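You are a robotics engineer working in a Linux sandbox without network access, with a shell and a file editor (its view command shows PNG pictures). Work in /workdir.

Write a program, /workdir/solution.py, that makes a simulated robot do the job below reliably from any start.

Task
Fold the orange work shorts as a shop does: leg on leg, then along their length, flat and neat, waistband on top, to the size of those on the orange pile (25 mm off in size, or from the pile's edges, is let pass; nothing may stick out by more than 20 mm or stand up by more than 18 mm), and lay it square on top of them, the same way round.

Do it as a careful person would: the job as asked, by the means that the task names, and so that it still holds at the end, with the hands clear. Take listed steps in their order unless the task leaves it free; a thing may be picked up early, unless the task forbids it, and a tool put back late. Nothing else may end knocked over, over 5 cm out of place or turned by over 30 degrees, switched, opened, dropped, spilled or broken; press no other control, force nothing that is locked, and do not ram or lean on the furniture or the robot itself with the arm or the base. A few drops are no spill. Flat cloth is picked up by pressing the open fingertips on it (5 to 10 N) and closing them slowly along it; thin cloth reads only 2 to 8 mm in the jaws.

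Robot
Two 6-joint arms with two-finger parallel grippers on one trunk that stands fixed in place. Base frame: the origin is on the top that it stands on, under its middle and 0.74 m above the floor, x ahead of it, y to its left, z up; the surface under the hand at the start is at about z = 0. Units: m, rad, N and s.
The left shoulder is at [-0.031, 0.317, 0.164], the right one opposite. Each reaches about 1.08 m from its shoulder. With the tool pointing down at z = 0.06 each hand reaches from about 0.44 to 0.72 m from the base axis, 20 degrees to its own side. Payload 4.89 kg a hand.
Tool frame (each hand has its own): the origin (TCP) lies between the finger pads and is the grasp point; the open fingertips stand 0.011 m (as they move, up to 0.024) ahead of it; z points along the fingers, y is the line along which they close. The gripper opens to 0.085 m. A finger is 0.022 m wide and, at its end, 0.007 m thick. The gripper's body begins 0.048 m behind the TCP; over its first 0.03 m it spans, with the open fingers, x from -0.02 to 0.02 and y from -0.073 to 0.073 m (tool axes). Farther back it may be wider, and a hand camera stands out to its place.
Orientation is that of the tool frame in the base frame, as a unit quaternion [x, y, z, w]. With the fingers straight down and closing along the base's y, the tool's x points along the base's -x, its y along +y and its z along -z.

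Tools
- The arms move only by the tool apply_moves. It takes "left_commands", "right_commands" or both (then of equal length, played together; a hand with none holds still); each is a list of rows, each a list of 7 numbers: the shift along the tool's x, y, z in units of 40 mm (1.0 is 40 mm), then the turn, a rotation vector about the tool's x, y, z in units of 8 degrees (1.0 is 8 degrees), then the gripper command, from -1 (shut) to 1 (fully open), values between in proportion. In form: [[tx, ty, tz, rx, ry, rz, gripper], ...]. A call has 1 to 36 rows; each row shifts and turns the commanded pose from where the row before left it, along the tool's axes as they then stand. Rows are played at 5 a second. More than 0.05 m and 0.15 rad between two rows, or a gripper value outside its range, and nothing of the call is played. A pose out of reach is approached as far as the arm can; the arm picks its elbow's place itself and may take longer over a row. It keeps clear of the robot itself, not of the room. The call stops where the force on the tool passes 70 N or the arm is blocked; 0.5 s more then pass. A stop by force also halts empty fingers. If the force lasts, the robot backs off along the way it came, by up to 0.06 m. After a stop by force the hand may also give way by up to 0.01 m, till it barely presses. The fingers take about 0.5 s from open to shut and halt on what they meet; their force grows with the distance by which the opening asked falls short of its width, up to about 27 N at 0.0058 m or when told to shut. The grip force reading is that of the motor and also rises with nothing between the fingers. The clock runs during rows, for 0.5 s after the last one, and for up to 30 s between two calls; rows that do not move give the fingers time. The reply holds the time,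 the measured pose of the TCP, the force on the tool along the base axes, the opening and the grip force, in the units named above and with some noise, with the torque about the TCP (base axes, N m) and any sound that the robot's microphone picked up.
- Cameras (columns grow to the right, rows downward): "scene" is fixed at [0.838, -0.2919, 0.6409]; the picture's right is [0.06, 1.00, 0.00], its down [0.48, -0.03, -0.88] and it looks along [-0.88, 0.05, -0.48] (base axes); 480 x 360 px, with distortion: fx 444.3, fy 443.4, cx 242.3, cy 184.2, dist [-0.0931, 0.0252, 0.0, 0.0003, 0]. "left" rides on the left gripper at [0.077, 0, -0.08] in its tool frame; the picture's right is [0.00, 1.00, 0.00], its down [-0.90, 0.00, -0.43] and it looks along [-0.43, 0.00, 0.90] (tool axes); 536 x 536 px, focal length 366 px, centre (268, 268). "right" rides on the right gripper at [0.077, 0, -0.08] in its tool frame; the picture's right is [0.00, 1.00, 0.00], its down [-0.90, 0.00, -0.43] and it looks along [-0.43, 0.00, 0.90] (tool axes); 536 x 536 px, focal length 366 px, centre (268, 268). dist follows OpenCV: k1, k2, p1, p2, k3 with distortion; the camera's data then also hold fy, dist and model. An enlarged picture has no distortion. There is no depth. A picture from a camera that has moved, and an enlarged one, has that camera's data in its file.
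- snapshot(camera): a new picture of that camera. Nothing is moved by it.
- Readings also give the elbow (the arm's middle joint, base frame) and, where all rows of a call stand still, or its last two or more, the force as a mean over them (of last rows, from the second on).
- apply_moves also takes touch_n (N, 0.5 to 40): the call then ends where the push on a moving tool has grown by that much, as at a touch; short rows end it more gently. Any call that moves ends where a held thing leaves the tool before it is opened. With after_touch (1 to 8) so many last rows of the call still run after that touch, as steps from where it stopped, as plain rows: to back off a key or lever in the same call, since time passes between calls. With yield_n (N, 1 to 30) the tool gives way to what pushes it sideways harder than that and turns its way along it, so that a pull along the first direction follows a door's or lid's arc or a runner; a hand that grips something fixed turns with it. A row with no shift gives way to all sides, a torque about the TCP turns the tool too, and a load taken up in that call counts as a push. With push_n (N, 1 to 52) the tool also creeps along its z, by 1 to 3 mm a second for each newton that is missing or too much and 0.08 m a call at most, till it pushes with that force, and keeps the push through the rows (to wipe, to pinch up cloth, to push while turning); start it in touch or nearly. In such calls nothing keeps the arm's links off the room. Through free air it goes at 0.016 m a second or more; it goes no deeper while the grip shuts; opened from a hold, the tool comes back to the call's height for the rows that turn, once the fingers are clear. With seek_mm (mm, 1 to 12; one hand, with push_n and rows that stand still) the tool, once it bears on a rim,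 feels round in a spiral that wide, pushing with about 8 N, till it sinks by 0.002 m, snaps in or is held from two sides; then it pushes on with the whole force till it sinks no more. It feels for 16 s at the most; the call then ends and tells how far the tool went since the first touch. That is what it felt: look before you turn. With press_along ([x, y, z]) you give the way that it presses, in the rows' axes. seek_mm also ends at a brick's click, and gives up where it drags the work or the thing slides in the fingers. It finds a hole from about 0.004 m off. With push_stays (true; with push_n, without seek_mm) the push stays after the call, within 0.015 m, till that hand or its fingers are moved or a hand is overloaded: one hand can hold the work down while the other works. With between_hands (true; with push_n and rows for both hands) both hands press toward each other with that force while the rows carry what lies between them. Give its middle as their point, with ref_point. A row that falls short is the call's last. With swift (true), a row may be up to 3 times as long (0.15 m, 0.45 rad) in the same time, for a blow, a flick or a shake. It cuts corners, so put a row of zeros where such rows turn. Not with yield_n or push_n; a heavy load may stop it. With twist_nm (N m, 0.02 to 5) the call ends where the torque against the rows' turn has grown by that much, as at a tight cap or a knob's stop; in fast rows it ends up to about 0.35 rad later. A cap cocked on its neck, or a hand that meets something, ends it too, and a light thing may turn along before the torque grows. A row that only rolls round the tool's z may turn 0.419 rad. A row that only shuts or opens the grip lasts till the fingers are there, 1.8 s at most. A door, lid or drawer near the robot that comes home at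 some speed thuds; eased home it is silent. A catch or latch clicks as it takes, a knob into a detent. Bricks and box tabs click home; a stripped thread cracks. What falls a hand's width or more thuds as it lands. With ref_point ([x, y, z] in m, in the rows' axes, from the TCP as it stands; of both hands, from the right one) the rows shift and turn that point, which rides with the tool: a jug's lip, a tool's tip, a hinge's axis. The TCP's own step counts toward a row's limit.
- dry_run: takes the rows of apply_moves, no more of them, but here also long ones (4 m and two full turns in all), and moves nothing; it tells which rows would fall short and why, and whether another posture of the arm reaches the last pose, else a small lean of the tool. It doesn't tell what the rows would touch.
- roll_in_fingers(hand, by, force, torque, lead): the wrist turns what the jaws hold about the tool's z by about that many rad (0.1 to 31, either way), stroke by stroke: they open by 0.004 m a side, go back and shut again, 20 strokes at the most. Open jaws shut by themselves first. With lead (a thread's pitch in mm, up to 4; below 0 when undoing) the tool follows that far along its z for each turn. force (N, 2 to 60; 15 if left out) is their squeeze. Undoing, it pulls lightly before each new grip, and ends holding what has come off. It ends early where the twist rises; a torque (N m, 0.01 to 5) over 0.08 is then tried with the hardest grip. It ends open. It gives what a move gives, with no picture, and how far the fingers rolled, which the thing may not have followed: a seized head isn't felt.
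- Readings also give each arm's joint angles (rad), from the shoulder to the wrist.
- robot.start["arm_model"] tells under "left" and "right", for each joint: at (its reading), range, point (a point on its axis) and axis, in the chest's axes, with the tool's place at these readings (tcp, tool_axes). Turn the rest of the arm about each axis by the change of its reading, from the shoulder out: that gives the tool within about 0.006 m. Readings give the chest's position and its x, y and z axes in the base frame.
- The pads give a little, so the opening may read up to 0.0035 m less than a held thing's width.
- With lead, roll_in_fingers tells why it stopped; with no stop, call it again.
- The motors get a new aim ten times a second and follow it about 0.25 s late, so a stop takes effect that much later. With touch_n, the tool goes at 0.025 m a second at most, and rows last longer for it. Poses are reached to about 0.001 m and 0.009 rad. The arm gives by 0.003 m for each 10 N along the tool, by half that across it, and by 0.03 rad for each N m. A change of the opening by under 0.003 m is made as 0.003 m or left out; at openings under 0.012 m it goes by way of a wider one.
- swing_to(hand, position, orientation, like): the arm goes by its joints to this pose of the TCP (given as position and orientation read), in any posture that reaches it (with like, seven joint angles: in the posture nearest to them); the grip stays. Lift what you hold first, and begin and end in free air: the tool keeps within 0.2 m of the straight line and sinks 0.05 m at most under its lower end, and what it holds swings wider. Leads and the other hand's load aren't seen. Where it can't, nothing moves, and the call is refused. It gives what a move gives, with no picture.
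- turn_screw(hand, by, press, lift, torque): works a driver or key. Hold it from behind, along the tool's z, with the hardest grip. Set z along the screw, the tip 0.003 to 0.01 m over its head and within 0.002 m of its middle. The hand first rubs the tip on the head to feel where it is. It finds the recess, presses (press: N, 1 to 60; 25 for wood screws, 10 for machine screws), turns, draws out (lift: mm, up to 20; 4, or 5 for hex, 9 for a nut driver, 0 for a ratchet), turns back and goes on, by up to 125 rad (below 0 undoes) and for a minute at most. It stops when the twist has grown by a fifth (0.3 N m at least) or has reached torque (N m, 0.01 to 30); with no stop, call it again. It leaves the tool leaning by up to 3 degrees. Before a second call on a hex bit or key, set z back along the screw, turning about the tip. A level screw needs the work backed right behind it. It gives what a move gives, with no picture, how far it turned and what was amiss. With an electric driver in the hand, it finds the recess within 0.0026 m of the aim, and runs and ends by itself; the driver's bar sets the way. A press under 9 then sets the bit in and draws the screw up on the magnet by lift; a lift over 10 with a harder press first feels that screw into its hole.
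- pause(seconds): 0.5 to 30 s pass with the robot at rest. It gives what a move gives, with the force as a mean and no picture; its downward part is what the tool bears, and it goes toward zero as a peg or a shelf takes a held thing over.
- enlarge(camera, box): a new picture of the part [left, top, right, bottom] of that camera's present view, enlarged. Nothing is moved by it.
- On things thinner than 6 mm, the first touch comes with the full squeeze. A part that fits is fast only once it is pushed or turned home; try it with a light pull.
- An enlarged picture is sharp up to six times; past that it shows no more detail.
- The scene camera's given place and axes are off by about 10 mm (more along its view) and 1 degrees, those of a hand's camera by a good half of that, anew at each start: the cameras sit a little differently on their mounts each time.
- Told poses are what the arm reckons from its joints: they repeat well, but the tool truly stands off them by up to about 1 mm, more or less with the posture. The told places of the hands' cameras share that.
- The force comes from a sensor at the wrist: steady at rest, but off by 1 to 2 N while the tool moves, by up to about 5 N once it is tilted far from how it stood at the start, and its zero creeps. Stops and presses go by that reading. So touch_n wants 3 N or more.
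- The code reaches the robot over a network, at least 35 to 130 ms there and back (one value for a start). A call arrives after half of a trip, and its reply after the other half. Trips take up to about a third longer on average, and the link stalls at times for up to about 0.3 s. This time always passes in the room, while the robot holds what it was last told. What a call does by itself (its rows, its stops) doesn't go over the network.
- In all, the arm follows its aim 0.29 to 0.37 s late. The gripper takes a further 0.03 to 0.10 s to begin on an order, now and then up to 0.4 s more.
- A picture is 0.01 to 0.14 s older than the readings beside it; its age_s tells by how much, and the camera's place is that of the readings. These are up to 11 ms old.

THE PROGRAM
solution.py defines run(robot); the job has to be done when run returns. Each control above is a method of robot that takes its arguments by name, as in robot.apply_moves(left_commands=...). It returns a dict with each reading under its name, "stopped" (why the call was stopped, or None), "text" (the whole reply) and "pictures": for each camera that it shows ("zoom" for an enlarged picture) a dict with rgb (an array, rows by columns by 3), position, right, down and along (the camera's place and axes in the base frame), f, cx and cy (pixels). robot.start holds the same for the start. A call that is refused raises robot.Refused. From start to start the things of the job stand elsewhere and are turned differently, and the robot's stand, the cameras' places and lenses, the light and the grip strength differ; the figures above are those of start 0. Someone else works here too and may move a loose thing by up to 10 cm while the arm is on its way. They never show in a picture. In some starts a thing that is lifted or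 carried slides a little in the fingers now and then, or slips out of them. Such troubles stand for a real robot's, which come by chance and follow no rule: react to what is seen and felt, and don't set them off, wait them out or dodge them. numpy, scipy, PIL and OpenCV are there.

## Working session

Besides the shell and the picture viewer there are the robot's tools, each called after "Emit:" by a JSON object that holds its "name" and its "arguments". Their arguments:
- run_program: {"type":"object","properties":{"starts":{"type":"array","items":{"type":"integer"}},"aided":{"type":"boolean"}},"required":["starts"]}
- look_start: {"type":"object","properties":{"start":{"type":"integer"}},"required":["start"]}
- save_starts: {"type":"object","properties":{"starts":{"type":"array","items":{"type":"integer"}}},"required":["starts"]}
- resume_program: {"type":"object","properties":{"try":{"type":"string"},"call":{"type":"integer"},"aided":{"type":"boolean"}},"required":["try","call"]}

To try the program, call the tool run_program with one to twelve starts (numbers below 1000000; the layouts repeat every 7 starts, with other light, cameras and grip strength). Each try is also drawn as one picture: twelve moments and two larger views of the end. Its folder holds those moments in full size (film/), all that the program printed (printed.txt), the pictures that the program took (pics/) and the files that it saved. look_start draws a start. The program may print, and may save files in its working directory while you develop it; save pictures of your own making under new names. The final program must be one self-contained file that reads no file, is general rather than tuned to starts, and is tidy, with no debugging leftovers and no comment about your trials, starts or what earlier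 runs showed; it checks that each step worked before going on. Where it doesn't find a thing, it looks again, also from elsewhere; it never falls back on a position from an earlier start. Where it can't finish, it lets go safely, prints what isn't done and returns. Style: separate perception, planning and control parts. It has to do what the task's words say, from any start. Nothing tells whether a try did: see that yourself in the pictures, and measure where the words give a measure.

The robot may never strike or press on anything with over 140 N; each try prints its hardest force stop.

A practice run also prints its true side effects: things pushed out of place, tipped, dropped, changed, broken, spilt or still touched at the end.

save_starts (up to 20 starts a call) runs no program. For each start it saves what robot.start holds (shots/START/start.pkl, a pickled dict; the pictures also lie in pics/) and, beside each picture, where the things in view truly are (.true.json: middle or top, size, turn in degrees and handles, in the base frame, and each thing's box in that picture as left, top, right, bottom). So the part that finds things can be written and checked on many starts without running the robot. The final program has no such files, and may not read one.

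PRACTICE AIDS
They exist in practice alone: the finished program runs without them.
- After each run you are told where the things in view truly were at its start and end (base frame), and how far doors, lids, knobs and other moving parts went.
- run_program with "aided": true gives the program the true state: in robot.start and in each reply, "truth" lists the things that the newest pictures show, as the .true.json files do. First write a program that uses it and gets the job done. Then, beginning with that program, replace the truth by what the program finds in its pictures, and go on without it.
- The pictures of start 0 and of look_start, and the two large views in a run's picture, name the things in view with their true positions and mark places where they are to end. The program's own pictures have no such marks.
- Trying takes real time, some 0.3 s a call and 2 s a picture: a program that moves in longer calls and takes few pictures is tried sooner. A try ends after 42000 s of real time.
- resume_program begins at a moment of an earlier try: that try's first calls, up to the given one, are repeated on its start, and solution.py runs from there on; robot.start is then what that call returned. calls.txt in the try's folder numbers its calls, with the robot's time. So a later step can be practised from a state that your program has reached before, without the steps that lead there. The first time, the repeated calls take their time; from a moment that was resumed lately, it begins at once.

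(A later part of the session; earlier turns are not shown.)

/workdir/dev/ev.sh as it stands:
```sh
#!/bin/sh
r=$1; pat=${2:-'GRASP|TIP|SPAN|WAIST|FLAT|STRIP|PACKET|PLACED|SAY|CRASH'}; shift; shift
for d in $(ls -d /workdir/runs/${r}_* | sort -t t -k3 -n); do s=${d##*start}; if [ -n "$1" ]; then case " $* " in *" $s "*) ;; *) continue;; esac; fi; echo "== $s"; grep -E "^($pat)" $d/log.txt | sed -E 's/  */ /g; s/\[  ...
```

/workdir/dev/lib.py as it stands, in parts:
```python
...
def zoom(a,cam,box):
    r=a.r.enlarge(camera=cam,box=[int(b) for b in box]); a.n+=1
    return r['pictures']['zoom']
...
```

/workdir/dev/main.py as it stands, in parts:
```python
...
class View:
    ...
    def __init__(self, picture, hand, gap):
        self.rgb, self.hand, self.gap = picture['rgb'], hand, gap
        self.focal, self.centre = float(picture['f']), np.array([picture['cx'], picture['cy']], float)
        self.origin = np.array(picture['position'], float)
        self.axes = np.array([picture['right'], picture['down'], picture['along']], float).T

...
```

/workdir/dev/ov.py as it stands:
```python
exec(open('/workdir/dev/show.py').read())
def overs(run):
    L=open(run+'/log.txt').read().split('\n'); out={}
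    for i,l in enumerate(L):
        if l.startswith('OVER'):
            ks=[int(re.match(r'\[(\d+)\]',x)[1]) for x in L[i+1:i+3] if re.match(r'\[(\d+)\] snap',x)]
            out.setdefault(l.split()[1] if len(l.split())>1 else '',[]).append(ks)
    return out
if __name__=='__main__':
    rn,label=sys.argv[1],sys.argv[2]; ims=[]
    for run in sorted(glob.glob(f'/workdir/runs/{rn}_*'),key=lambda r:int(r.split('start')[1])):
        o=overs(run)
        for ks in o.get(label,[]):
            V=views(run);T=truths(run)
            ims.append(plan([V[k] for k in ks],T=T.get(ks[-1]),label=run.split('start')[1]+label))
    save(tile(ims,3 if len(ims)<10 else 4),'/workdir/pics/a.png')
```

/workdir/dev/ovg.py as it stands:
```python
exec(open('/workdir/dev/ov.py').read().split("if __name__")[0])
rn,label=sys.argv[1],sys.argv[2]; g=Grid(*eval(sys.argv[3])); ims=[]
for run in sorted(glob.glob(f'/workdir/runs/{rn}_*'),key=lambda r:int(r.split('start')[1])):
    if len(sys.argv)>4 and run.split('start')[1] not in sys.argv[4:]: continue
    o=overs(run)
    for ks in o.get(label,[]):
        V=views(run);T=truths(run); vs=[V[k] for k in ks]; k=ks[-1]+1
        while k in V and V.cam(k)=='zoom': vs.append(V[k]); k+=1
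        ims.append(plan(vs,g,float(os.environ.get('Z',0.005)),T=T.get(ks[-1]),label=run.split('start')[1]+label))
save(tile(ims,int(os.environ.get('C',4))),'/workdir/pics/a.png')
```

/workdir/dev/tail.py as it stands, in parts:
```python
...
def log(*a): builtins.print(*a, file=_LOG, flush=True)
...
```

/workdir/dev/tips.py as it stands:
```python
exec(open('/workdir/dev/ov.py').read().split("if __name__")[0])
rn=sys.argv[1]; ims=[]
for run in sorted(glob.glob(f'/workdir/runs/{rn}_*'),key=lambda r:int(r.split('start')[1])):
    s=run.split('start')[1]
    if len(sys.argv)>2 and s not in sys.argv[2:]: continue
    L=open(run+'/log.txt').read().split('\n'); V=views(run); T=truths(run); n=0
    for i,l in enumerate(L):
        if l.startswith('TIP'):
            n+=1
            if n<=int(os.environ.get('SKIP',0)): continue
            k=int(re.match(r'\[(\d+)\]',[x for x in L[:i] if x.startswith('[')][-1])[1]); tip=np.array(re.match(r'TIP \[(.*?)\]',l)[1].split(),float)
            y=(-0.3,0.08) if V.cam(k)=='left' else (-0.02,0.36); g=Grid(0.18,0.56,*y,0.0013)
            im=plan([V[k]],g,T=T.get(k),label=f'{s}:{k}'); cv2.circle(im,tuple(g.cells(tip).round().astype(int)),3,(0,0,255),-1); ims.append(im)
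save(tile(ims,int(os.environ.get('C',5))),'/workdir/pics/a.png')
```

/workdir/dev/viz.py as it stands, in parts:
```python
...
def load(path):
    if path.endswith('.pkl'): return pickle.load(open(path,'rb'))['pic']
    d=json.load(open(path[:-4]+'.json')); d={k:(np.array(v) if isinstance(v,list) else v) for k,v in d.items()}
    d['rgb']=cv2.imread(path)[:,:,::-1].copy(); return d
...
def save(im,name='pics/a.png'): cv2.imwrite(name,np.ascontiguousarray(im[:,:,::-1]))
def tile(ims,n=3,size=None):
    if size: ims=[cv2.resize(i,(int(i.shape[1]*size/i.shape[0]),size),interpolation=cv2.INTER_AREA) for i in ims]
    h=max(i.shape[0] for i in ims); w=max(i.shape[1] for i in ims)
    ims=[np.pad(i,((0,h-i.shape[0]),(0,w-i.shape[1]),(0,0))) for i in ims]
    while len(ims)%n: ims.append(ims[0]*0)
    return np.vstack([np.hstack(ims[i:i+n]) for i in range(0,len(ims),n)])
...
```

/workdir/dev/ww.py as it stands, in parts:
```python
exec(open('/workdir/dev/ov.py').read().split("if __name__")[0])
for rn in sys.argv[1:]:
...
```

```bash
cd /workdir; C=3 Z=0.042 python3 dev/ovg.py 018 pat_centre "0.17,0.57,-0.42,0.1,0.001"; W=260 dev/ev.sh 018 'STATE|PLACED|PACKET|STRIP' 98 100 102 104 106
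```

```text
== 98
STATE flat0 WC [.173 .173] H,W,C [-.263 .441 .275 .482 .178 .004 -.168 .003 .005 -.001] z [.002 -.003 .01 .008 .003] top .034 open .9 box [-.268 .466 .279 .482 .188 .003 -.177 .003]
STATE flat1 WC [.173 .174] H,W,C [-.263 .441 .275 .482 .178 .004 -.169 .003 .005 -.001] z [.002 -.003 .009 .006 .003] top .034 open .9 box [-.268 .466 .279 .482 .188 .003 -.178 .003]
STRIP True [.103 -.012] 1.2 excess [-.003 -.013 -.006 -.003 -.002 .007] [-.002 -.011] [.296 .476] H,W,C [.253 .462 .294 .477 .169 .005 .17 .013 .002 -.003] z [.028 . .007 .035 .011] top .049 open .46 box [.044 .455 .298 .475 .178 .004 .002 -.003]
STATE half1 WC [.172 .182] H,W,C [.253 .462 .294 .477 .169 .006 .179 .011 -.003 -.003] z [.028 . .007 .026 .006] top .049 open .47 box [.044 .455 .298 .475 .179 .005 -.003 -.003]
PACKET False [.233 .277] -88.9 [-.002 -.007] [.289 .286] H,W,C [.255 .15 .286 .046 .17 .003 .187 .005 .003 -.008] z [.005 .012 .006 .023 .018] top .045 open .3 box [.286 .046 .003 -.008 .005 .258 .266 .259]
PLACED .032 [.004 -.003] [.314 .3 ] H,W,C [.275 .119 .297 .065 .179 .021 .203 .03 .016 .017] z [.033 .042 .04 .054 .049] top .074 open .29 box [.297 .065 .016 .017 .017 .277 .275 .282]
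STATE pat_end WC [.163 .19 ] H,W,C [.275 .119 .297 .065 .179 .021 .206 .029 .016 .017] z [.033 .042 .04 .047 .049] top .074 open .3 box [.297 .065 .016 .017 .017 .277 .275 .282]
STATE pat_hip WC [.163 .19 ] H,W,C [.273 .126 .297 .066 .179 .021 .206 .028 .016 .017] z [.034 .042 .04 .046 .05 ] top .072 open .29 box [.297 .066 .016 .017 .017 .277 .276 .282]
STATE pat_fold WC [.163 .188] H,W,C [.273 .126 .296 .066 .178 .025 .203 .033 .015 .023] z [.034 .043 .041 .049 .052] top .062 open .3 box [.296 .066 .015 .023 .019 .291 .278 .289]
STATE pat_centre WC [.166 .191] H,W,C [.273 .126 .296 .066 .178 .025 .203 .033 .012 .023] z [.034 .043 .041 .05 .046] top .063 open .3 box [.296 .066 .012 .023 .019 .291 .278 .289]
== 100
STATE flat0 WC [.168 .167] H,W,C [-.268 .46 .284 .469 .164 .006 -.171 .006 -.004 -. ] z [.002 .004 .007 .015 .004] top .027 open .9 box [-.277 .468 .293 .467 .175 .004 -.18 .004]
STATE flat1 WC [.169 .169] H,W,C [-.268 .46 .284 .469 .165 .006 -.173 .005 -.004 -. ] z [.002 .004 .007 .011 .004] top .027 open .91 box [-.277 .468 .293 .467 .175 .004 -.181 .002]
STRIP True [.098 -.005] -.3 excess [-.001 -.004 .001 .004 .003 .012] [-.001 -.009] [.302 .472] H,W,C [.276 .463 .29 .47 .163 .005 .174 .008 .003 -.002] z [.027 .002 .005 .011 .015] top .03 open .48 box [.026 .451 .303 .468 .177 .005 .003 -.002]
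STATE half1 WC [.164 .178] H,W,C [.276 .463 .29 .47 .163 .005 .177 .008 -.001 -.002] z [.027 .002 .005 .009 .01 ] top .029 open .48 box [.026 .451 .303 .468 .177 .003 -.001 -.002]
PACKET True [.241 .285] -90.9 [-.002 -.005] [.298 .273] H,W,C [.282 .115 .295 .064 .174 .001 .178 .002 .002 -.003] z [.002 .013 .006 .015 .014] top .035 open .3 box [.295 .064 .002 -.003 .006 .264 .275 .259]
PLACED .021 [-.001 -.003] [.317 .289] H,W,C [.286 .119 .298 .072 .181 .009 .188 .017 .012 .009] z [.035 .046 .038 .046 .049] top .066 open .3 box [.298 .072 .012 .009 .012 .274 .284 .262]
STATE pat_end WC [.17 .181] H,W,C [.286 .119 .298 .072 .181 .01 .191 .018 .011 .009] z [.035 .046 .038 .044 .049] top .066 open .3 box [.298 .072 .011 .009 .012 .274 .284 .262]
STATE pat_hip WC [.17 .181] H,W,C [.285 .12 .298 .072 .182 .01 .192 .018 .012 .008] z [.035 .046 .038 .043 .049] top .066 open .3 box [.298 .072 .012 .008 .012 .274 .284 .263]
STATE pat_fold WC [.17 .181] H,W,C [.285 .12 .298 .072 .182 .01 .192 .018 .012 .009] z [.036 .047 .038 .043 .05 ] top .059 open .31 box [.298 .072 .012 .009 .016 .279 .284 .269]
STATE pat_centre WC [.172 .183] H,W,C [.285 .12 .298 .072 .181 .01 .191 .018 .009 .008] z [.036 .047 .038 .044 .043] top .059 open .31 box [.298 .072 .009 .008 .016 .279 .284 .269]
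== 102
STATE flat0 WC [.171 .169] H,W,C [-.212 .412 .289 .431 .177 .001 -.163 .006 .006 .001] z [.002 .001 .01 .008 .005] top .045 open .89 box [-.231 .46 .291 .441 .187 .001 -.172 .006]
STRIP True [.095 -.019] .3 excess [-.002 -.004 -.006 -. . .005] [-.001 -.009] [.294 .469] H,W,C [.215 .412 .295 .462 .173 .003 .163 .018 .004 . ] z [.019 .002 .008 .037 .008] top .046 open .47 box [.025 .453 .289 .47 .183 .003 .004 . ]
PACKET True [.238 .287] -91.2 [-.003 -.003] [.295 .284] H,W,C [.25 .138 .293 .065 .174 -.001 .164 .012 .001 -.002] z [.002 .013 .009 .045 .017] top .053 open .3 box [.288 .261 .293 .065 .001 -.002 .002 .262]
PLACED .031 [.002 -.002] [.315 .299] H,W,C [.282 .143 .3 .07 .184 .005 .18 .026 .017 .005] z [.035 .045 .045 .077 .055] top .085 open .31 box [.017 .005 .007 .269 .293 .274 .3 .07 ]
STATE pat_end WC [.168 .168] H,W,C [.282 .143 .3 .07 .184 .006 .184 .024 .016 .005] z [.035 .045 .04 .062 .054] top .075 open .32 box [.016 .005 .007 .269 .293 .275 .3 .07 ]
STATE pat_hip WC [.168 .168] H,W,C [.282 .143 .3 .071 .184 .006 .184 .025 .016 .005] z [.035 .045 .041 .063 .054] top .074 open .32 box [.016 .005 .007 .268 .293 .275 .3 .071]
STATE pat_fold WC [.167 .167] H,W,C [.282 .143 .3 .071 .184 .006 .184 .025 .017 .005] z [.035 .045 .041 .063 .055] top .067 open .32 box [.017 .005 .007 .274 .286 .289 .3 .071]
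STATE pat_centre WC [.172 .172] H,W,C [.282 .143 .3 .071 .184 .006 .184 .025 .012 .006] z [.035 .045 .041 .064 .047] top .067 open .33 box [.3 .071 .012 .006 .007 .274 .286 .289]
== 104
STATE flat0 WC [.16 .155] H,W,C [.236 .43 -.248 .414 -.173 -.009 .14 -.005 -.014 .01 ] z [.004 .001 .008 .01 .005] top .03 open .88 box [-.283 .412 .259 .449 .164 -.018 -.18 -.004]
STATE flat1 WC [.161 .155] H,W,C [.236 .43 -.248 .414 -.174 -.009 .14 -.005 -.014 .01 ] z [.004 .001 .007 .008 .005] top .031 open .88 box [-.283 .412 .259 .449 .163 -.019 -.179 -.005]
STRIP True [.1 -.001] .6 excess [-.011 -.015 -.008 -.005 .003 -.009] [-.003 -.005] [.295 .465] H,W,C [.245 .443 .277 .454 .174 .009 .139 .009 .014 .023] z [.002 .015 .026 .01 .025] top .041 open .45 box [.034 .453 .28 .45 .161 -.005 .003 .012]
STATE half1 WC [.16 .123] H,W,C [.245 .443 .277 .454 .174 .009 .137 .009 .015 .024] z [.002 .015 .019 .01 .017] top .04 open .46 box [.034 .453 .28 .45 .158 -.006 -.002 .013]
PACKET True [.235 .28 ] -90.5 [-.005 -.005] [.288 .279] H,W,C [.253 .078 .26 .113 .169 .003 .153 -.001 .012 .014] z [.024 .002 .043 .016 .02 ] top .048 open .28 box [.266 .261 .262 .08 -. .011 .005 .264]
PLACED .029 [.001 -.002] [.314 .297] H,W,C [.265 .102 .283 .136 .198 .026 .187 .016 .042 .014] z [.056 .034 .079 .049 .051] top .081 open .29 box [.03 .016 .019 .265 .279 .286 .29 .101]
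STATE pat_end WC [.159 .145] H,W,C [.265 .102 .283 .136 .2 .025 .187 .017 .042 .014] z [.056 .034 .059 .043 .051] top .075 open .29 box [.03 .016 .019 .265 .279 .286 .29 .101]
STATE pat_hip WC [.16 .145] H,W,C [.266 .102 .284 .137 .201 .025 .187 .017 .042 .014] z [.054 .034 .06 .043 .051] top .074 open .29 box [.03 .016 .019 .265 .279 .286 .291 .101]
STATE pat_fold WC [.16 .146] H,W,C [.265 .102 .284 .137 .2 .025 .186 .018 .04 .017] z [.054 .034 .061 .044 .051] top .068 open .3 box [.028 .018 .021 .271 .281 .291 .291 .101]
STATE pat_centre WC [.161 .148] H,W,C [.265 .102 .284 .137 .199 .025 .186 .018 .038 .017] z [.054 .034 .061 .044 .048] top .068 open .3 box [.031 .016 .028 .278 .281 .291 .291 .101]
== 106
STATE flat0 WC [.166 .169] H,W,C [-.233 .428 .277 .392 .177 .01 -.158 .003 .011 -.003] z [.001 .002 .008 .006 .006] top .032 open .89 box [-.254 .449 .291 .427 .186 .007 -.168 .001]
STRIP True [.1 -.016] 2.0 excess [-.003 -.011 -.009 -.007 -.006 -.039] [-.002 -.011] [.285 .466] H,W,C [.216 .424 .271 .393 .17 .01 .161 .015 .003 -.004] z [.039 .001 .007 .028 .006] top .044 open .45 box [.046 .464 .284 .427 .179 .007 .003 -.004]
PACKET True [.238 .285] -91.0 [-.002 -.006] [.291 .277] H,W,C [.247 .131 .282 .053 .178 .005 .159 .004 .002 -.004] z [.002 .014 .006 .038 .013] top .047 open .3 box [.282 .053 .002 -.004 .001 .258 .278 .257]
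PLACED .025 [.001 -.005] [.31 .293] H,W,C [.284 .133 .295 .072 .191 .019 .18 .027 .022 .007] z [.034 .045 .041 .071 .051] top .08 open .3 box [.022 .007 .008 .272 .289 .273 .295 .072]
STATE pat_end WC [.171 .165] H,W,C [.284 .133 .295 .072 .192 .02 .185 .027 .022 .007] z [.034 .045 .038 .059 .051] top .068 open .31 box [.022 .007 .008 .272 .289 .273 .295 .072]
STATE pat_hip WC [.171 .166] H,W,C [.283 .133 .295 .072 .192 .02 .186 .028 .022 .007] z [.033 .046 .039 .06 .051] top .067 open .31 box [.022 .007 .008 .272 .28 .282 .295 .072]
STATE pat_fold WC [.171 .165] H,W,C [.284 .133 .295 .072 .19 .021 .183 .03 .019 .012] z [.034 .046 .039 .06 .051] top .064 open .31 box [.019 .012 .008 .278 .283 .286 .295 .072]
STATE pat_centre WC [.179 .173] H,W,C [.284 .133 .295 .072 .19 .022 .183 .03 .011 .011] z [.034 .046 .039 .06 .041] top .063 open .31 box [.295 .072 .011 .011 .008 .278 .283 .286]
```

View /workdir/pics/a.png

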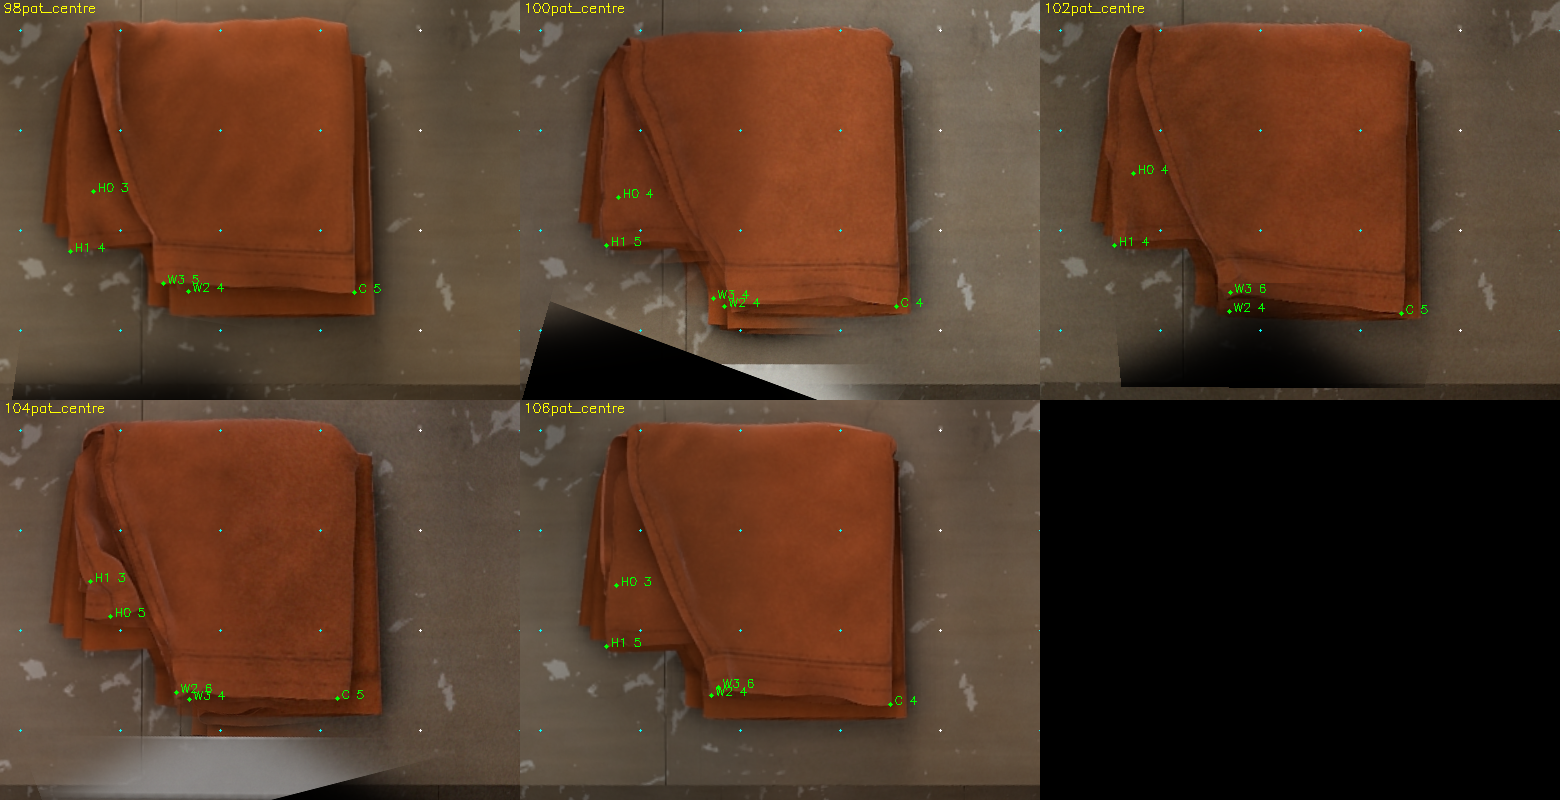

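```bash
cd /workdir; for s in 98 100 102 106; do grep -A1 '^SCENE' runs/018_start$s/log.txt | head -0; ls runs/018_start$s/pics | grep zoom | tail -22 | tr '\n' ' '; echo; done; grep -n 'enlarge' runs/018_start100/calls.txt | tail -50 | cut -c1-120
```

```text
153_zoom.json 153_zoom.png 165_zoom.json 165_zoom.png 174_zoom.json 174_zoom.png 177_zoom.json 177_zoom.png 178_zoom.json 178_zoom.png 179_zoom.json 179_zoom.png 180_zoom.json 180_zoom.png 181_zoom.json 181_zoom.png 182_zoom.json 182_zoom.png 183_zoom.json 183_zoom.png 184_zoom.json 184_zoom.png 
151_zoom.json 151_zoom.png 163_zoom.json 163_zoom.png 172_zoom.json 172_zoom.png 175_zoom.json 175_zoom.png 176_zoom.json 176_zoom.png 177_zoom.json 177_zoom.png 178_zoom.json 178_zoom.png 179_zoom.json 179_zoom.png 180_zoom.json 180_zoom.png 181_zoom.json 181_zoom.png 182_zoom.json 182_zoom.png 
136_zoom.json 136_zoom.png 148_zoom.json 148_zoom.png 157_zoom.json 157_zoom.png 160_zoom.json 160_zoom.png 161_zoom.json 161_zoom.png 162_zoom.json 162_zoom.png 163_zoom.json 163_zoom.png 164_zoom.json 164_zoom.png 165_zoom.json 165_zoom.png 166_zoom.json 166_zoom.png 167_zoom.json 167_zoom.png 
137_zoom.json 137_zoom.png 149_zoom.json 149_zoom.png 158_zoom.json 158_zoom.png 161_zoom.json 161_zoom.png 162_zoom.json 162_zoom.png 163_zoom.json 163_zoom.png 164_zoom.json 164_zoom.png 165_zoom.json 165_zoom.png 166_zoom.json 166_zoom.png 167_zoom.json 167_zoom.png 168_zoom.json 168_zoom.png 
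38:38 64.7 s enlarge
40:40 64.8 s enlarge
53:53 82.9 s enlarge
54:54 83.0 s enlarge
55:55 83.0 s enlarge
56:56 83.1 s enlarge
57:57 83.2 s enlarge
58:58 83.2 s enlarge
59:59 83.3 s enlarge
60:60 83.3 s enlarge
77:77 115.2 s enlarge
78:78 115.3 s enlarge
79:79 115.3 s enlarge
80:80 115.4 s enlarge
81:81 115.4 s enlarge
82:82 115.5 s enlarge
83:83 115.5 s enlarge
84:84 115.6 s enlarge
103:103 153.8 s enlarge
104:104 153.9 s enlarge
105:105 154.0 s enlarge
106:106 154.0 s enlarge
107:107 154.1 s enlarge
108:108 154.2 s enlarge
109:109 154.2 s enlarge
110:110 154.3 s enlarge
111:111 154.4 s enlarge
119:119 161.9 s enlarge
127:127 171.6 s enlarge
137:137 189.4 s enlarge
145:145 199.4 s enlarge
148:148 199.6 s enlarge
149:149 199.6 s enlarge
150:150 199.7 s enlarge
151:151 199.8 s enlarge
152:152 199.8 s enlarge
153:153 199.9 s enlarge
154:154 199.9 s enlarge
155:155 200.0 s enlarge
```

```bash
cd /workdir; cat > dev/scene.py <<'E'
exec(open('/workdir/dev/ov.py').read().split("if __name__")[0])
rn=sys.argv[1]; labels=sys.argv[2].split(','); ims=[]
for run in sorted(glob.glob(f'/workdir/runs/{rn}_*'),key=lambda r:int(r.split('start')[1])):
    s=run.split('start')[1]
    if len(sys.argv)>3 and s not in sys.argv[3:]: continue
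    fs=[f for f in sorted(glob.glob(run+'/pics/*zoom.json')) if json.load(open(f)).get('position',[0,0,0])[0]>0.7]
    ls=[l.split()[1] for l in open(run+'/log.txt') if l.startswith('SCENE')]
    for f,l in zip(fs,ls):
        if l in labels:
            im=np.ascontiguousarray(cv2.imread(f[:-4]+'png')[...,::-1]); im=cv2.resize(im,(540,402)); cv2.putText(im,s+l,(3,14),0,0.5,(255,255,0),1); ims.append(im)
save(tile(ims,int(os.environ.get('C',4))),'/workdir/pics/a.png')
E
python3 dev/scene.py 018 placed,pat_centre 98 100 102 106
```

```text
(no output)
```

View /workdir/pics/a.png

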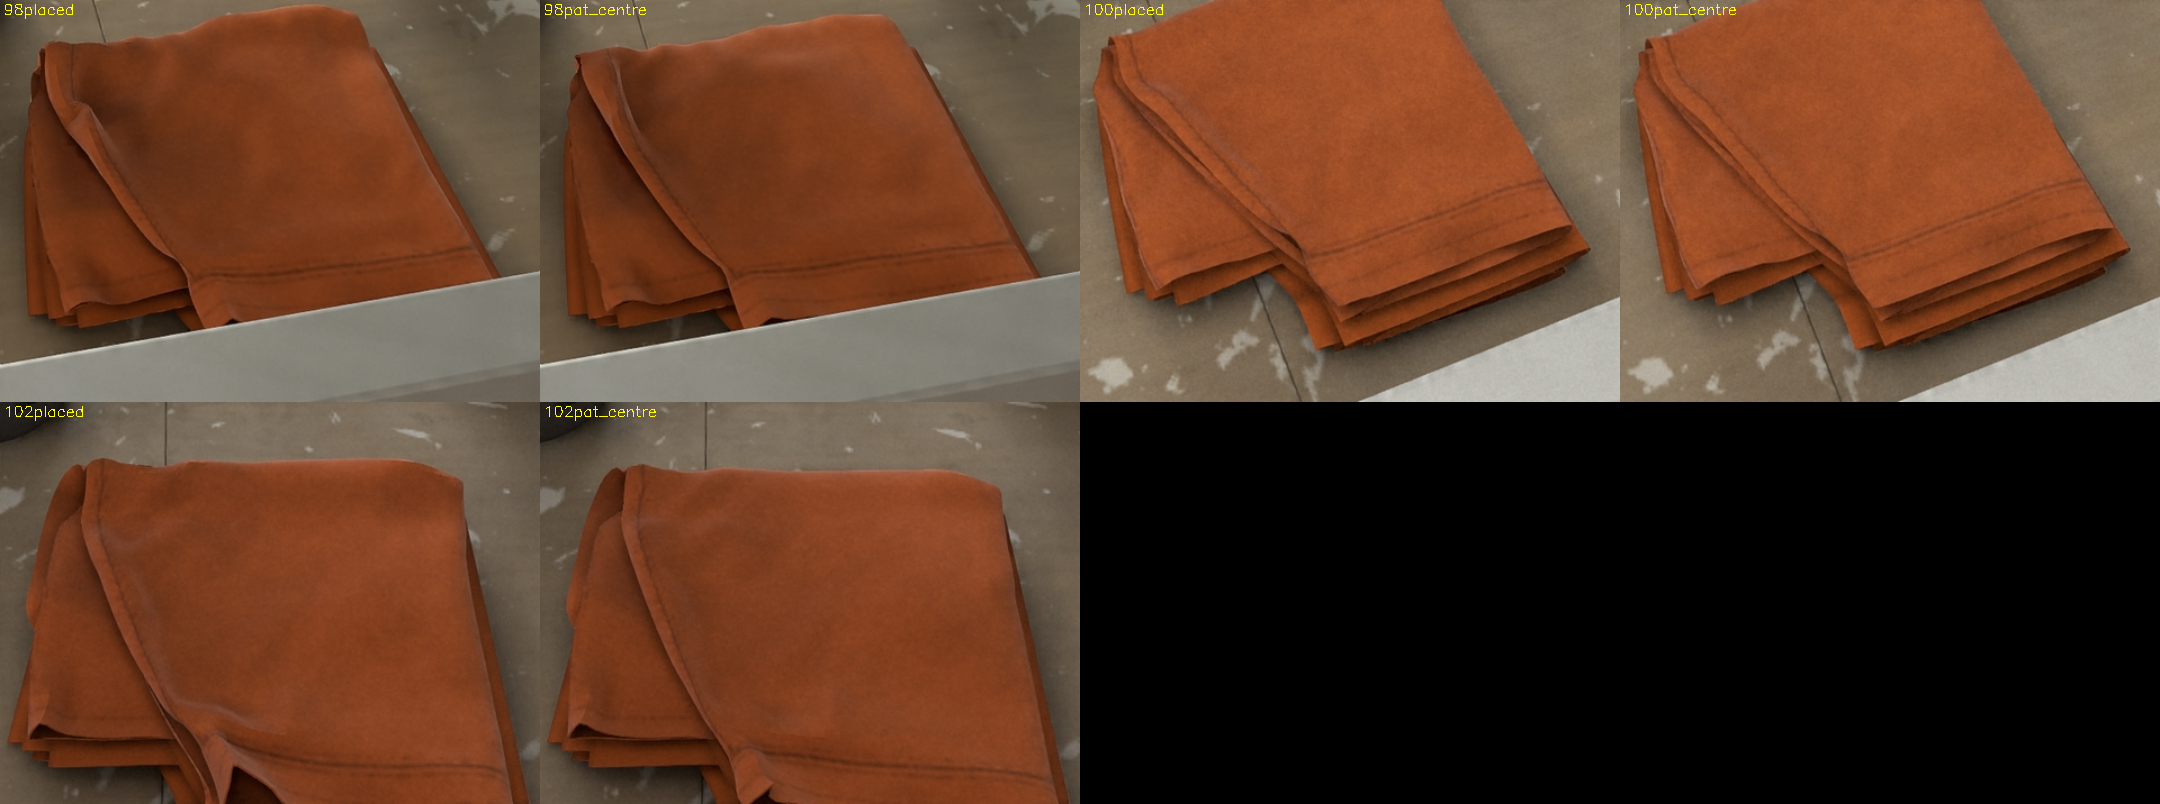

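```bash
cd /workdir; W=100 dev/ev.sh 018 'GRASP|TIP|SPAN|WAIST|SAY' | sed -E 's/from \[[^]]*\]//' | tr '\n' ';' | sed 's/== /\n== /g' | cut -c1-1300; C=6 SKIP=1 python3 dev/tips.py 018 96 98 99 100 102 104 106
```

```text
== 96;WAIST None None;GRASP right [.174 -.154] .051;TIP [.428 -.163]  L .50 H1 .005 H0 .182;TIP [.246 .147]  L .71 H0 .012 W3 .148;SPAN .63;WAIST [.496 -.001] 180.4 .285;SPAN .33;WAIST [.099 -.001] .1 .275;SPAN .329;WAIST [.108 .001] .6 .285;SPAN .319;WAIST [.099 .007] .8 .281;SPAN .328;WAIST [.1 .006] .4 .273;GRASP right [.412 .088] .192;TIP [.405 -.307]  L .35 H0 .006 W2 .059;TIP [.389 -.101]  L .39 H0 .016 W2 .101;TIP [.207 .157]  L .71 H1 .02 W2 .212;SPAN .63;SAY Not done: the shorts are not folded on the pile, because the shorts could not be laid flat in ti;
== 97;WAIST None None;GRASP right [.178 -.158] .05;TIP [.408 -.151]  L .51 H1 .006 H0 .232;TIP [.326 .139]  L .70 H0 .006 W3 .131;SPAN .63;WAIST [.486 -.022] 178.9 .290;SPAN .3;WAIST None None;GRASP right [.412 .088] .191;TIP [.348 -.309]  L .36 H0 .012 W2 .093;TIP [.357 -.109]  L .39 H0 .011 W2 .112;TIP [.301 .161]  L .69 H1 .004 W2 .143;SPAN .63;WAIST None None;GRASP right [.21 -.008] .091;TIP [.347 -.359]  L .31 H1 .008 H0 .05;TIP [.339 -.109]  L .35 H1 .008 H0 .064;TIP [.303 .19 ]  L .66 W3 .015 H0 .04;TIP [.415 -.277]  L .56 H1 .016 H0 .227;TIP [.423 -.127]  L .57 H1 .009 H0 .28;TIP [.301 .175]  L .67 H0 .013 W3 .047;SPAN .63;SAY Not done: the shorts are not folded on the pile, because the shorts could not be laid flat in ti;
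== 98;WAIST None None;GRASP right [.174 -.156] .051;TIP [.424 -.155]  L .50 H1 .009 H0 .203;TIP [.344 .149]  L .69 H0 .007 W3 .122;SPAN .63;WAIST [.478 -.018] 179.6 None;SPAN .352;SAY not square;SAY The shorts lie folded on the pile.;
== 99;WAIST None None;GRASP right [.174 -.154] .05;TIP [.429 -.155]  L .51 H1 .008 H0 .183;TIP [.369 .173]  L .67 W3 .005 H0 .082;TIP [.356 -.197]  L .64 H1 .026 H0 .265;TIP [.322 .221]  L .62 W3 .009 H0 .103;SPAN .607;WAIST None None;GRASP right [.34 .008] .121;TIP [.348 -.197]  L .47 W2 .01 H1 .067;TIP [.376 .219]  L .62 H0 .037 H1 .249;SAY Taking the job up again: the fingers found no cloth;SAY Not done: the shorts are not folded on the pile, because the shorts are nowhere on the bench.;
== 100;WAIST None None;GRASP right [.174 -.156] .05;TIP [.441 -.149]  L .51 H1 .008 H0 .194;TIP [.394 .123]  L .71 H0 .006 W3 .14;SPAN .63;WAIST [.475 -.009] 180.1 None;SPAN .353;SAY The shorts lie folded on the pile.;
== 101;WAIST None None;GRASP right [.174 -.156] .051;TIP [.423 -.147]  L .51 H1 .006 H0 .207;TIP [.279 .137]  L .71 H0 .007 W3 .142;SPAN .63;WAIST [.491 .003] 182.5 .287;SPAN .235;WAIST None None;GRASP right [.412 .088] .142;TIP [.387 -.315]  L .35 H0 .068 W3 .106;TIP [.449 -.072]  L .42 H0 .005 W3 .164;SAY Taking the job up again: the end of the trailed shorts is out of sight;WAIST None None;GRASP right [.404 -.23 ] .051;TIP [.439 -.431]  L .23 H0 .01 W2 .037;TIP [.421 -.081]  L .36 H0 .005 W2 .118;SAY Taking the job up again: the end of the trailed shorts is out of sight;WAIST None None;GRASP right [.408 -.276] .034;TIP [.33 -.409]  L .27 W3 .034 W2 .104;TIP [.305 -.089]  L .37 W3 .03 H0 .116;SAY Taking the job up again: the end of the trailed shorts is out of sight;SAY Not done: the shorts are not folded on the pile, because the shorts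 could not be laid flat in ti;
== 102;WAIST None None;GRASP right [.174 -.156] .051;TIP [.414 -.145]  L .51 H1 .004 H0 .196;TIP [.258 .153]  L .70 H0 .015 W3 .129;SPAN .63;WAIST [.491 -.005] 181.1 .289;SPAN .354;SAY not square;SAY The shorts lie folded on the pile.;
== 103;WAIST None None;GRASP right [.174 -.154] .05;TIP [.428 -.157]  L .50 H1 .005 H0 .191;TIP [.232 .147]  L .71 H0 .011 W3 .131;SPAN .63;WAIST [.498 -.002] 181.0 .287;SPAN .268;WAIST None None;GRASP right [.412 .088] .16;TIP [.285 -.321]  L .37 W3 .008 W2 .191;TIP [.315 -.083]  L .44 W3 .006 H0 .116;TIP [.298 -.453]  L .40 W3 .012 H0 .18;SAY Taking the job up again: the end of the trailed shorts is out of reach;WAIST None None;GRASP right [.376 -.258] .048;TIP [.422 -.143]  L .52 H0 .012 W3 .186;TIP [.397 .117]  L .72 H1 .01 W2 .069;SPAN .63;SAY Not done: the shorts are not folded on the pile, because the shorts could not be laid flat in ti;
== 104;WAIST None None;GRASP right [.174 -.154] .051;TIP [.436 -.159]  L .50 H1 .003 H0 .204;TIP [.438 .151]  L .69 H0 .01 W3 .032;SPAN .63;WAIST None None;GRASP right [.224 .14 ] .085;TIP [.452 -.269]  L .39 H0 .036 W3 .135;TIP [.362 -.137]  L .40 H0 .035 W3 .073;TIP [.285 .255]  L .60 H1 .018 W2 .2;TIP [.337 .111]  L .63 H1 .007 W2 .251;TIP [.273 -.151]  L .70 H0 .023 W3 .145;SPAN .63;WAIST [.457 .049] 188.0 None;SPAN .346;SAY not square;SAY The shorts lie folded on the pile.;
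== 105;WAIST None None;GRASP right [.176 -.154] .051;TIP [.443 -.147]  L .51 H1 .007 H0 .195;TIP [.288 .159]  L .69 H0 .028 W3 .113;SPAN .63;WAIST [.454 -.019] 180.4 None;SPAN .294;WAIST None None;GRASP right [.412 .088] .183;TIP [.411 -.231]  L .43 H0 .006 W3 .096;TIP [.322 .117]  L .73 H1 .008 W2 .221;SPAN .63;WAIST [.482 .011] 182.5 .285;SPAN .291;WAIST [.091 -.016] .5 .262;SPAN .215;SAY Not done: the shorts are not folded on the pile, because the shorts could not be laid flat in ti;
== 106;WAIST None None;GRASP right [.176 -.154] .051;TIP [.441 -.151]  L .51 H1 .003 H0 .198;TIP [.357 .109]  L .73 H0 .005 W3 .179;SPAN .63;WAIST [.486 -.017] 177.7 None;SPAN .352;SAY not square;SAY The shorts lie folded on the pile.;
== 107;WAIST None None;GRASP right [.184 -.164] .048;TIP [.418 -.137]  L .52 H1 .006 H0 .173;TIP [.355 .105]  L .73 H0 .009 W3 .146;SPAN .63;WAIST [.473 -.013] 179.9 None;SPAN .28;WAIST [.097 -.047] -.6 .288;SPAN .224;WAIST None None;GRASP right [.412 .088] .17;TIP [.395 -.249]  L .41 H0 .006 W3 .155;TIP [.456 .159]  L .68 W2 .009 W3 .291;SPAN .63;WAIST None None;GRASP right [.21 -.008] .108;TIP [.4 -.377]  L .28 H0 .008 H1 .093;TIP [.406 -.127]  L .31 H0 .007 H1 .076;TIP [.344 .109]  L .73 H1 .008 W2 .129;SPAN .63;SAY Not done: the shorts are not folded on the pile, because the shorts could not be laid flat in ti;
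```

View /workdir/pics/a.png

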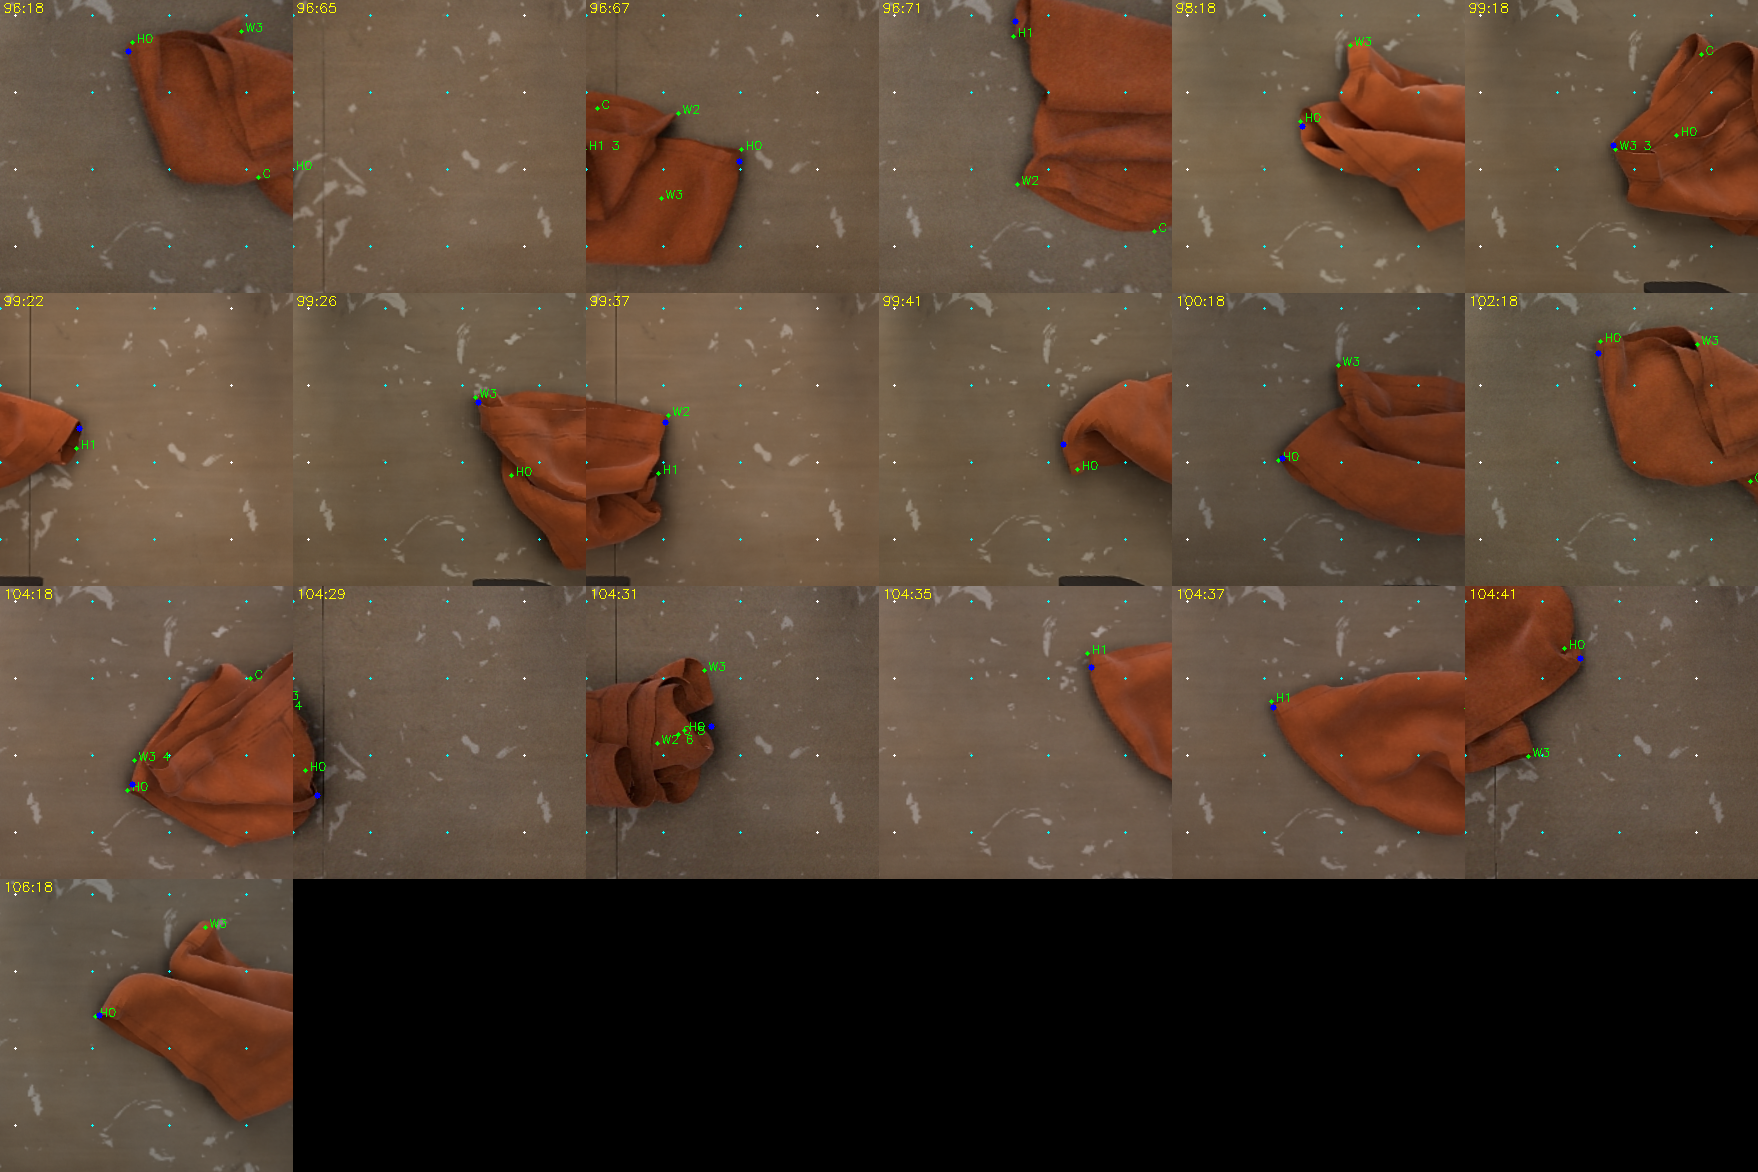

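```bash
cd /workdir; grep -l 'left the' runs/*/log.txt | wc -l; ls -d runs/*/ | wc -l; grep -H 'left the' runs/*/log.txt | sed -E 's/F\[[^]]*\]//g' | cut -c1-210 | tail -40; cat dev/t11.py; cat dev/sub.py
```

```text
8
116
runs/010_start31/log.txt:[60] t=101.8 (8 rows 1.7s, real 36) | l [0.428 0.216 0.444]  g0.0 | r [ 0.413 -0.1    0.351]  g3.0 stopped in row 5 (left hand): the held thing left the tool; the comman 
runs/010_start33/log.txt:[40] t=76.1 (3 rows 2.6s, real 67) | l [0.497 0.192 0.507]  g0.0 | r [ 0.499 -0.274  0.644]  g3.2 stopped in row 3 (left hand): the held thing left the tool; the comman 
runs/013_start51/log.txt:[15] t=26.1 (23 rows 4.2s, real 105) | l [0.355 0.382 0.477]  g0.0 | r [ 0.371 -0.178  0.391]  g84.8 stopped in row 18 (left hand): the held thing left the tool; the comma 
runs/015_start61/log.txt:[38] t=65.2 (17 rows 1.3s, real 34) | l [ 0.169 -0.004  0.183]  g2.4 | r [0.552 0.025 0.18 ]  g0.0 stopped in row 4 (right hand): the held thing left the tool; the comma 
runs/016_start83/log.txt:[40] t=73.2 (2 rows 2.0s, real 44) | l [0.45  0.196 0.553]  g4.8 | r [ 0.45  -0.196  0.554]  g0.0 stopped in row 2 (right hand): the held thing left the tool; the comma 
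runs/017_start90/log.txt:[38] t=75.0 (9 rows 1.2s, real 27) | l [0.441 0.186 0.554]  g3.2 | r [ 0.441 -0.186  0.554]  g0.0 stopped in row 3 (right hand): the held thing left the tool; the comma 
runs/017_start90/log.txt:SAY Taking the job up again: the cloth left the right hand
runs/017_start95/log.txt:[32] t=67.5 (21 rows 3.0s, real 79) | l [0.332 0.135 0.696]  g0.0 | r [ 0.36  -0.346  0.422]  g85.1 stopped in row 12 (left hand): the held thing left the tool; the comma 
runs/017_start95/log.txt:SAY Taking the job up again: stopped in row 12 (left hand): the held thing left the tool; the commanded pose is now the measured one
runs/018_start99/log.txt:[47] t=104.6 (6 rows 1.2s, real 4) | l [0.43  0.459 0.367]  g85.2 | r [0.373 0.24  0.162]  g50.4 stopped in row 3 (right hand): the held thing left the tool; the comma 
import sys,pickle,os
exec(open('/workdir/solution.py').read()); Rot=Rotation
exec(open('/workdir/dev/kin.py').read())
_src=open('/workdir/dev/fake.py').read(); exec(_src[_src.index('class Fake'):].replace("print('   q',*(s.q[h].round(2) for h in cmd),'  !!!! '+str(bad) if bad else '')","bad={k:v for k,v in worst.items() if 'dq' not in k and v[0]<(float(os.environ.get('PG',0.035)) if k=='pair' else 0.015)}; bad and print('  !!!! '+str(bad),[f.name for f in traceback.extract_stack()[-9:-4] if f.name not in ('call','new','go','move','play','send')])").replace("s.state[h+'_finger_gap']=round(0.0425*(r[6]+1),4)","s.state[h+'_finger_gap']=max(0.006,round(0.0425*(r[6]+1),4))"))
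r=Fake(0); r.state['text']=''; r.state['stopped']=None
for h in HANDS: r.start['pictures'].setdefault(h,r.start['pictures']['scene'])
mount_errors=lambda v:{h:np.zeros(6) for h in HANDS}; pickle.dump=lambda *a:0; zooms=lambda *a:0
E=lambda k,d:eval(os.environ.get(k,d))
HALF=np.r_[[(0,0)],SEAM,[(0.045,0.48),(0,0.29)]]
heap=np.array([(0,-0.25),(0.2,-0.2),(0.21,-0.07),(0,-0.1)])*(1,E('MIR','1'))
M=[[heap]]; PF=[folded_about(np.array(E('P','[0.207,-0.688]')),180+E('Y','6'))]; S=dict(lays=0,trails=0,fail=E('FAIL','0'))
def patches(views,z,grid=BETWEEN_ARMS):
    m=np.zeros(grid.x.shape,np.uint8)
    for p in (M[0] if grid is not RIGHT_WING else [PF[0].at(FOLDED_SHAPE)]): cv2.fillPoly(m,[grid.cells(p).round().astype(np.int32)],1)
    return [Patch(m>0,grid)]
hook(None,'push_paths',lambda out,p,g:PF.__setitem__(0,folded_about(middle(g)+np.random.randn(2)*0.006,g.angle+np.random.randn()*4)))
def _trail(out,holder,xy,guess):
    s=SIDE[holder]; e=out[holder][-1]; LS=E('LS','[0.5]'); L=LS[S['trails']] if S['trails']<len(LS) else 0.705; y=s*max(0.03,abs(e[1])+0.5*e[2]-L); S['trails']+=1; x=E('TX','0.3')
    M[0]=[np.array([(x,y),(x+0.08,y+s*0.15),(0.4,s*0.48),(x-0.08,y+s*0.15)])]
hook(None,'trail_paths',_trail)
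_st=Hands.stretch; Hands.stretch=lambda s,most,force:_st(s,most-0.015 if most<0.5 else most,force)
def ov(*a,**k):
    label=LABELS.get(sys._getframe(2).f_code.co_name)
    if label=='HH': F=Frame((0.47,E('HY','0')),180+E('HA','0')); M[0]=[F.at(HALF),F.at(HALF*(-1,1))]
    if label=='flat':
        S['F']=F=Frame((0.1,E('FY','0')),E('FA','0')); h=HALF*((0.85,1) if E('RELAY','0') and S['lays']==0 else (1,1)); S['lays']+=1; M[0]=[F.at(h),F.at(HALF*(-1,1))]
    if label=='half': M[0]=[S['F'].at(HALF*(1.03,1))]
    if label=='packet': M[0]=[FOLDING_PLACE.at([(0,0),(0.18,0),(0.2,0.07),(0.305,0.07),(0.275,0.272),(0,0.272)])]
    if label=='placed': M[0]=[PF[0].at(FOLDED_SHAPE*(1.3 if S['fail'] else 1,1))]; S['fail']=0
    if label=='placed': z=lambda p:np.c_[PF[0].at(p),np.zeros(len(p))].tolist(); R[0].truth=dict(own_corners=z([(0.29,0.1),(0.3,0.06),(0.18,0),(0.17,0)]),neck=z([(0,0)])[0],corners=z([(0,0),(0,0.26),(0.27,0.26),(0.3,0.06)]),top_z=0)
    if label=='after': M[0]=[heap*(1,E('MIR','1'))+(0.25,0.45)]
    LABEL[0]=label; log('OVER',label)
Eyes.overview=Eyes.overview.__closure__[[c for c in Eyes.overview.__code__.co_freevars].index('old')].cell_contents; hook(Eyes,'overview',before=ov)
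_v=variant
def variant(k):
    global PATIENCE
    _v(k); PATIENCE=900
run(r)
import glob
def sub(a,b):
    hits=[f for f in glob.glob('/workdir/dev/m/*.py') if a in open(f).read()]
    assert len(hits)==1 and open(hits[0]).read().count(a)==1,(hits,a)
    s=open(hits[0]).read(); open(hits[0],'w').write(s.replace(a,b))
```

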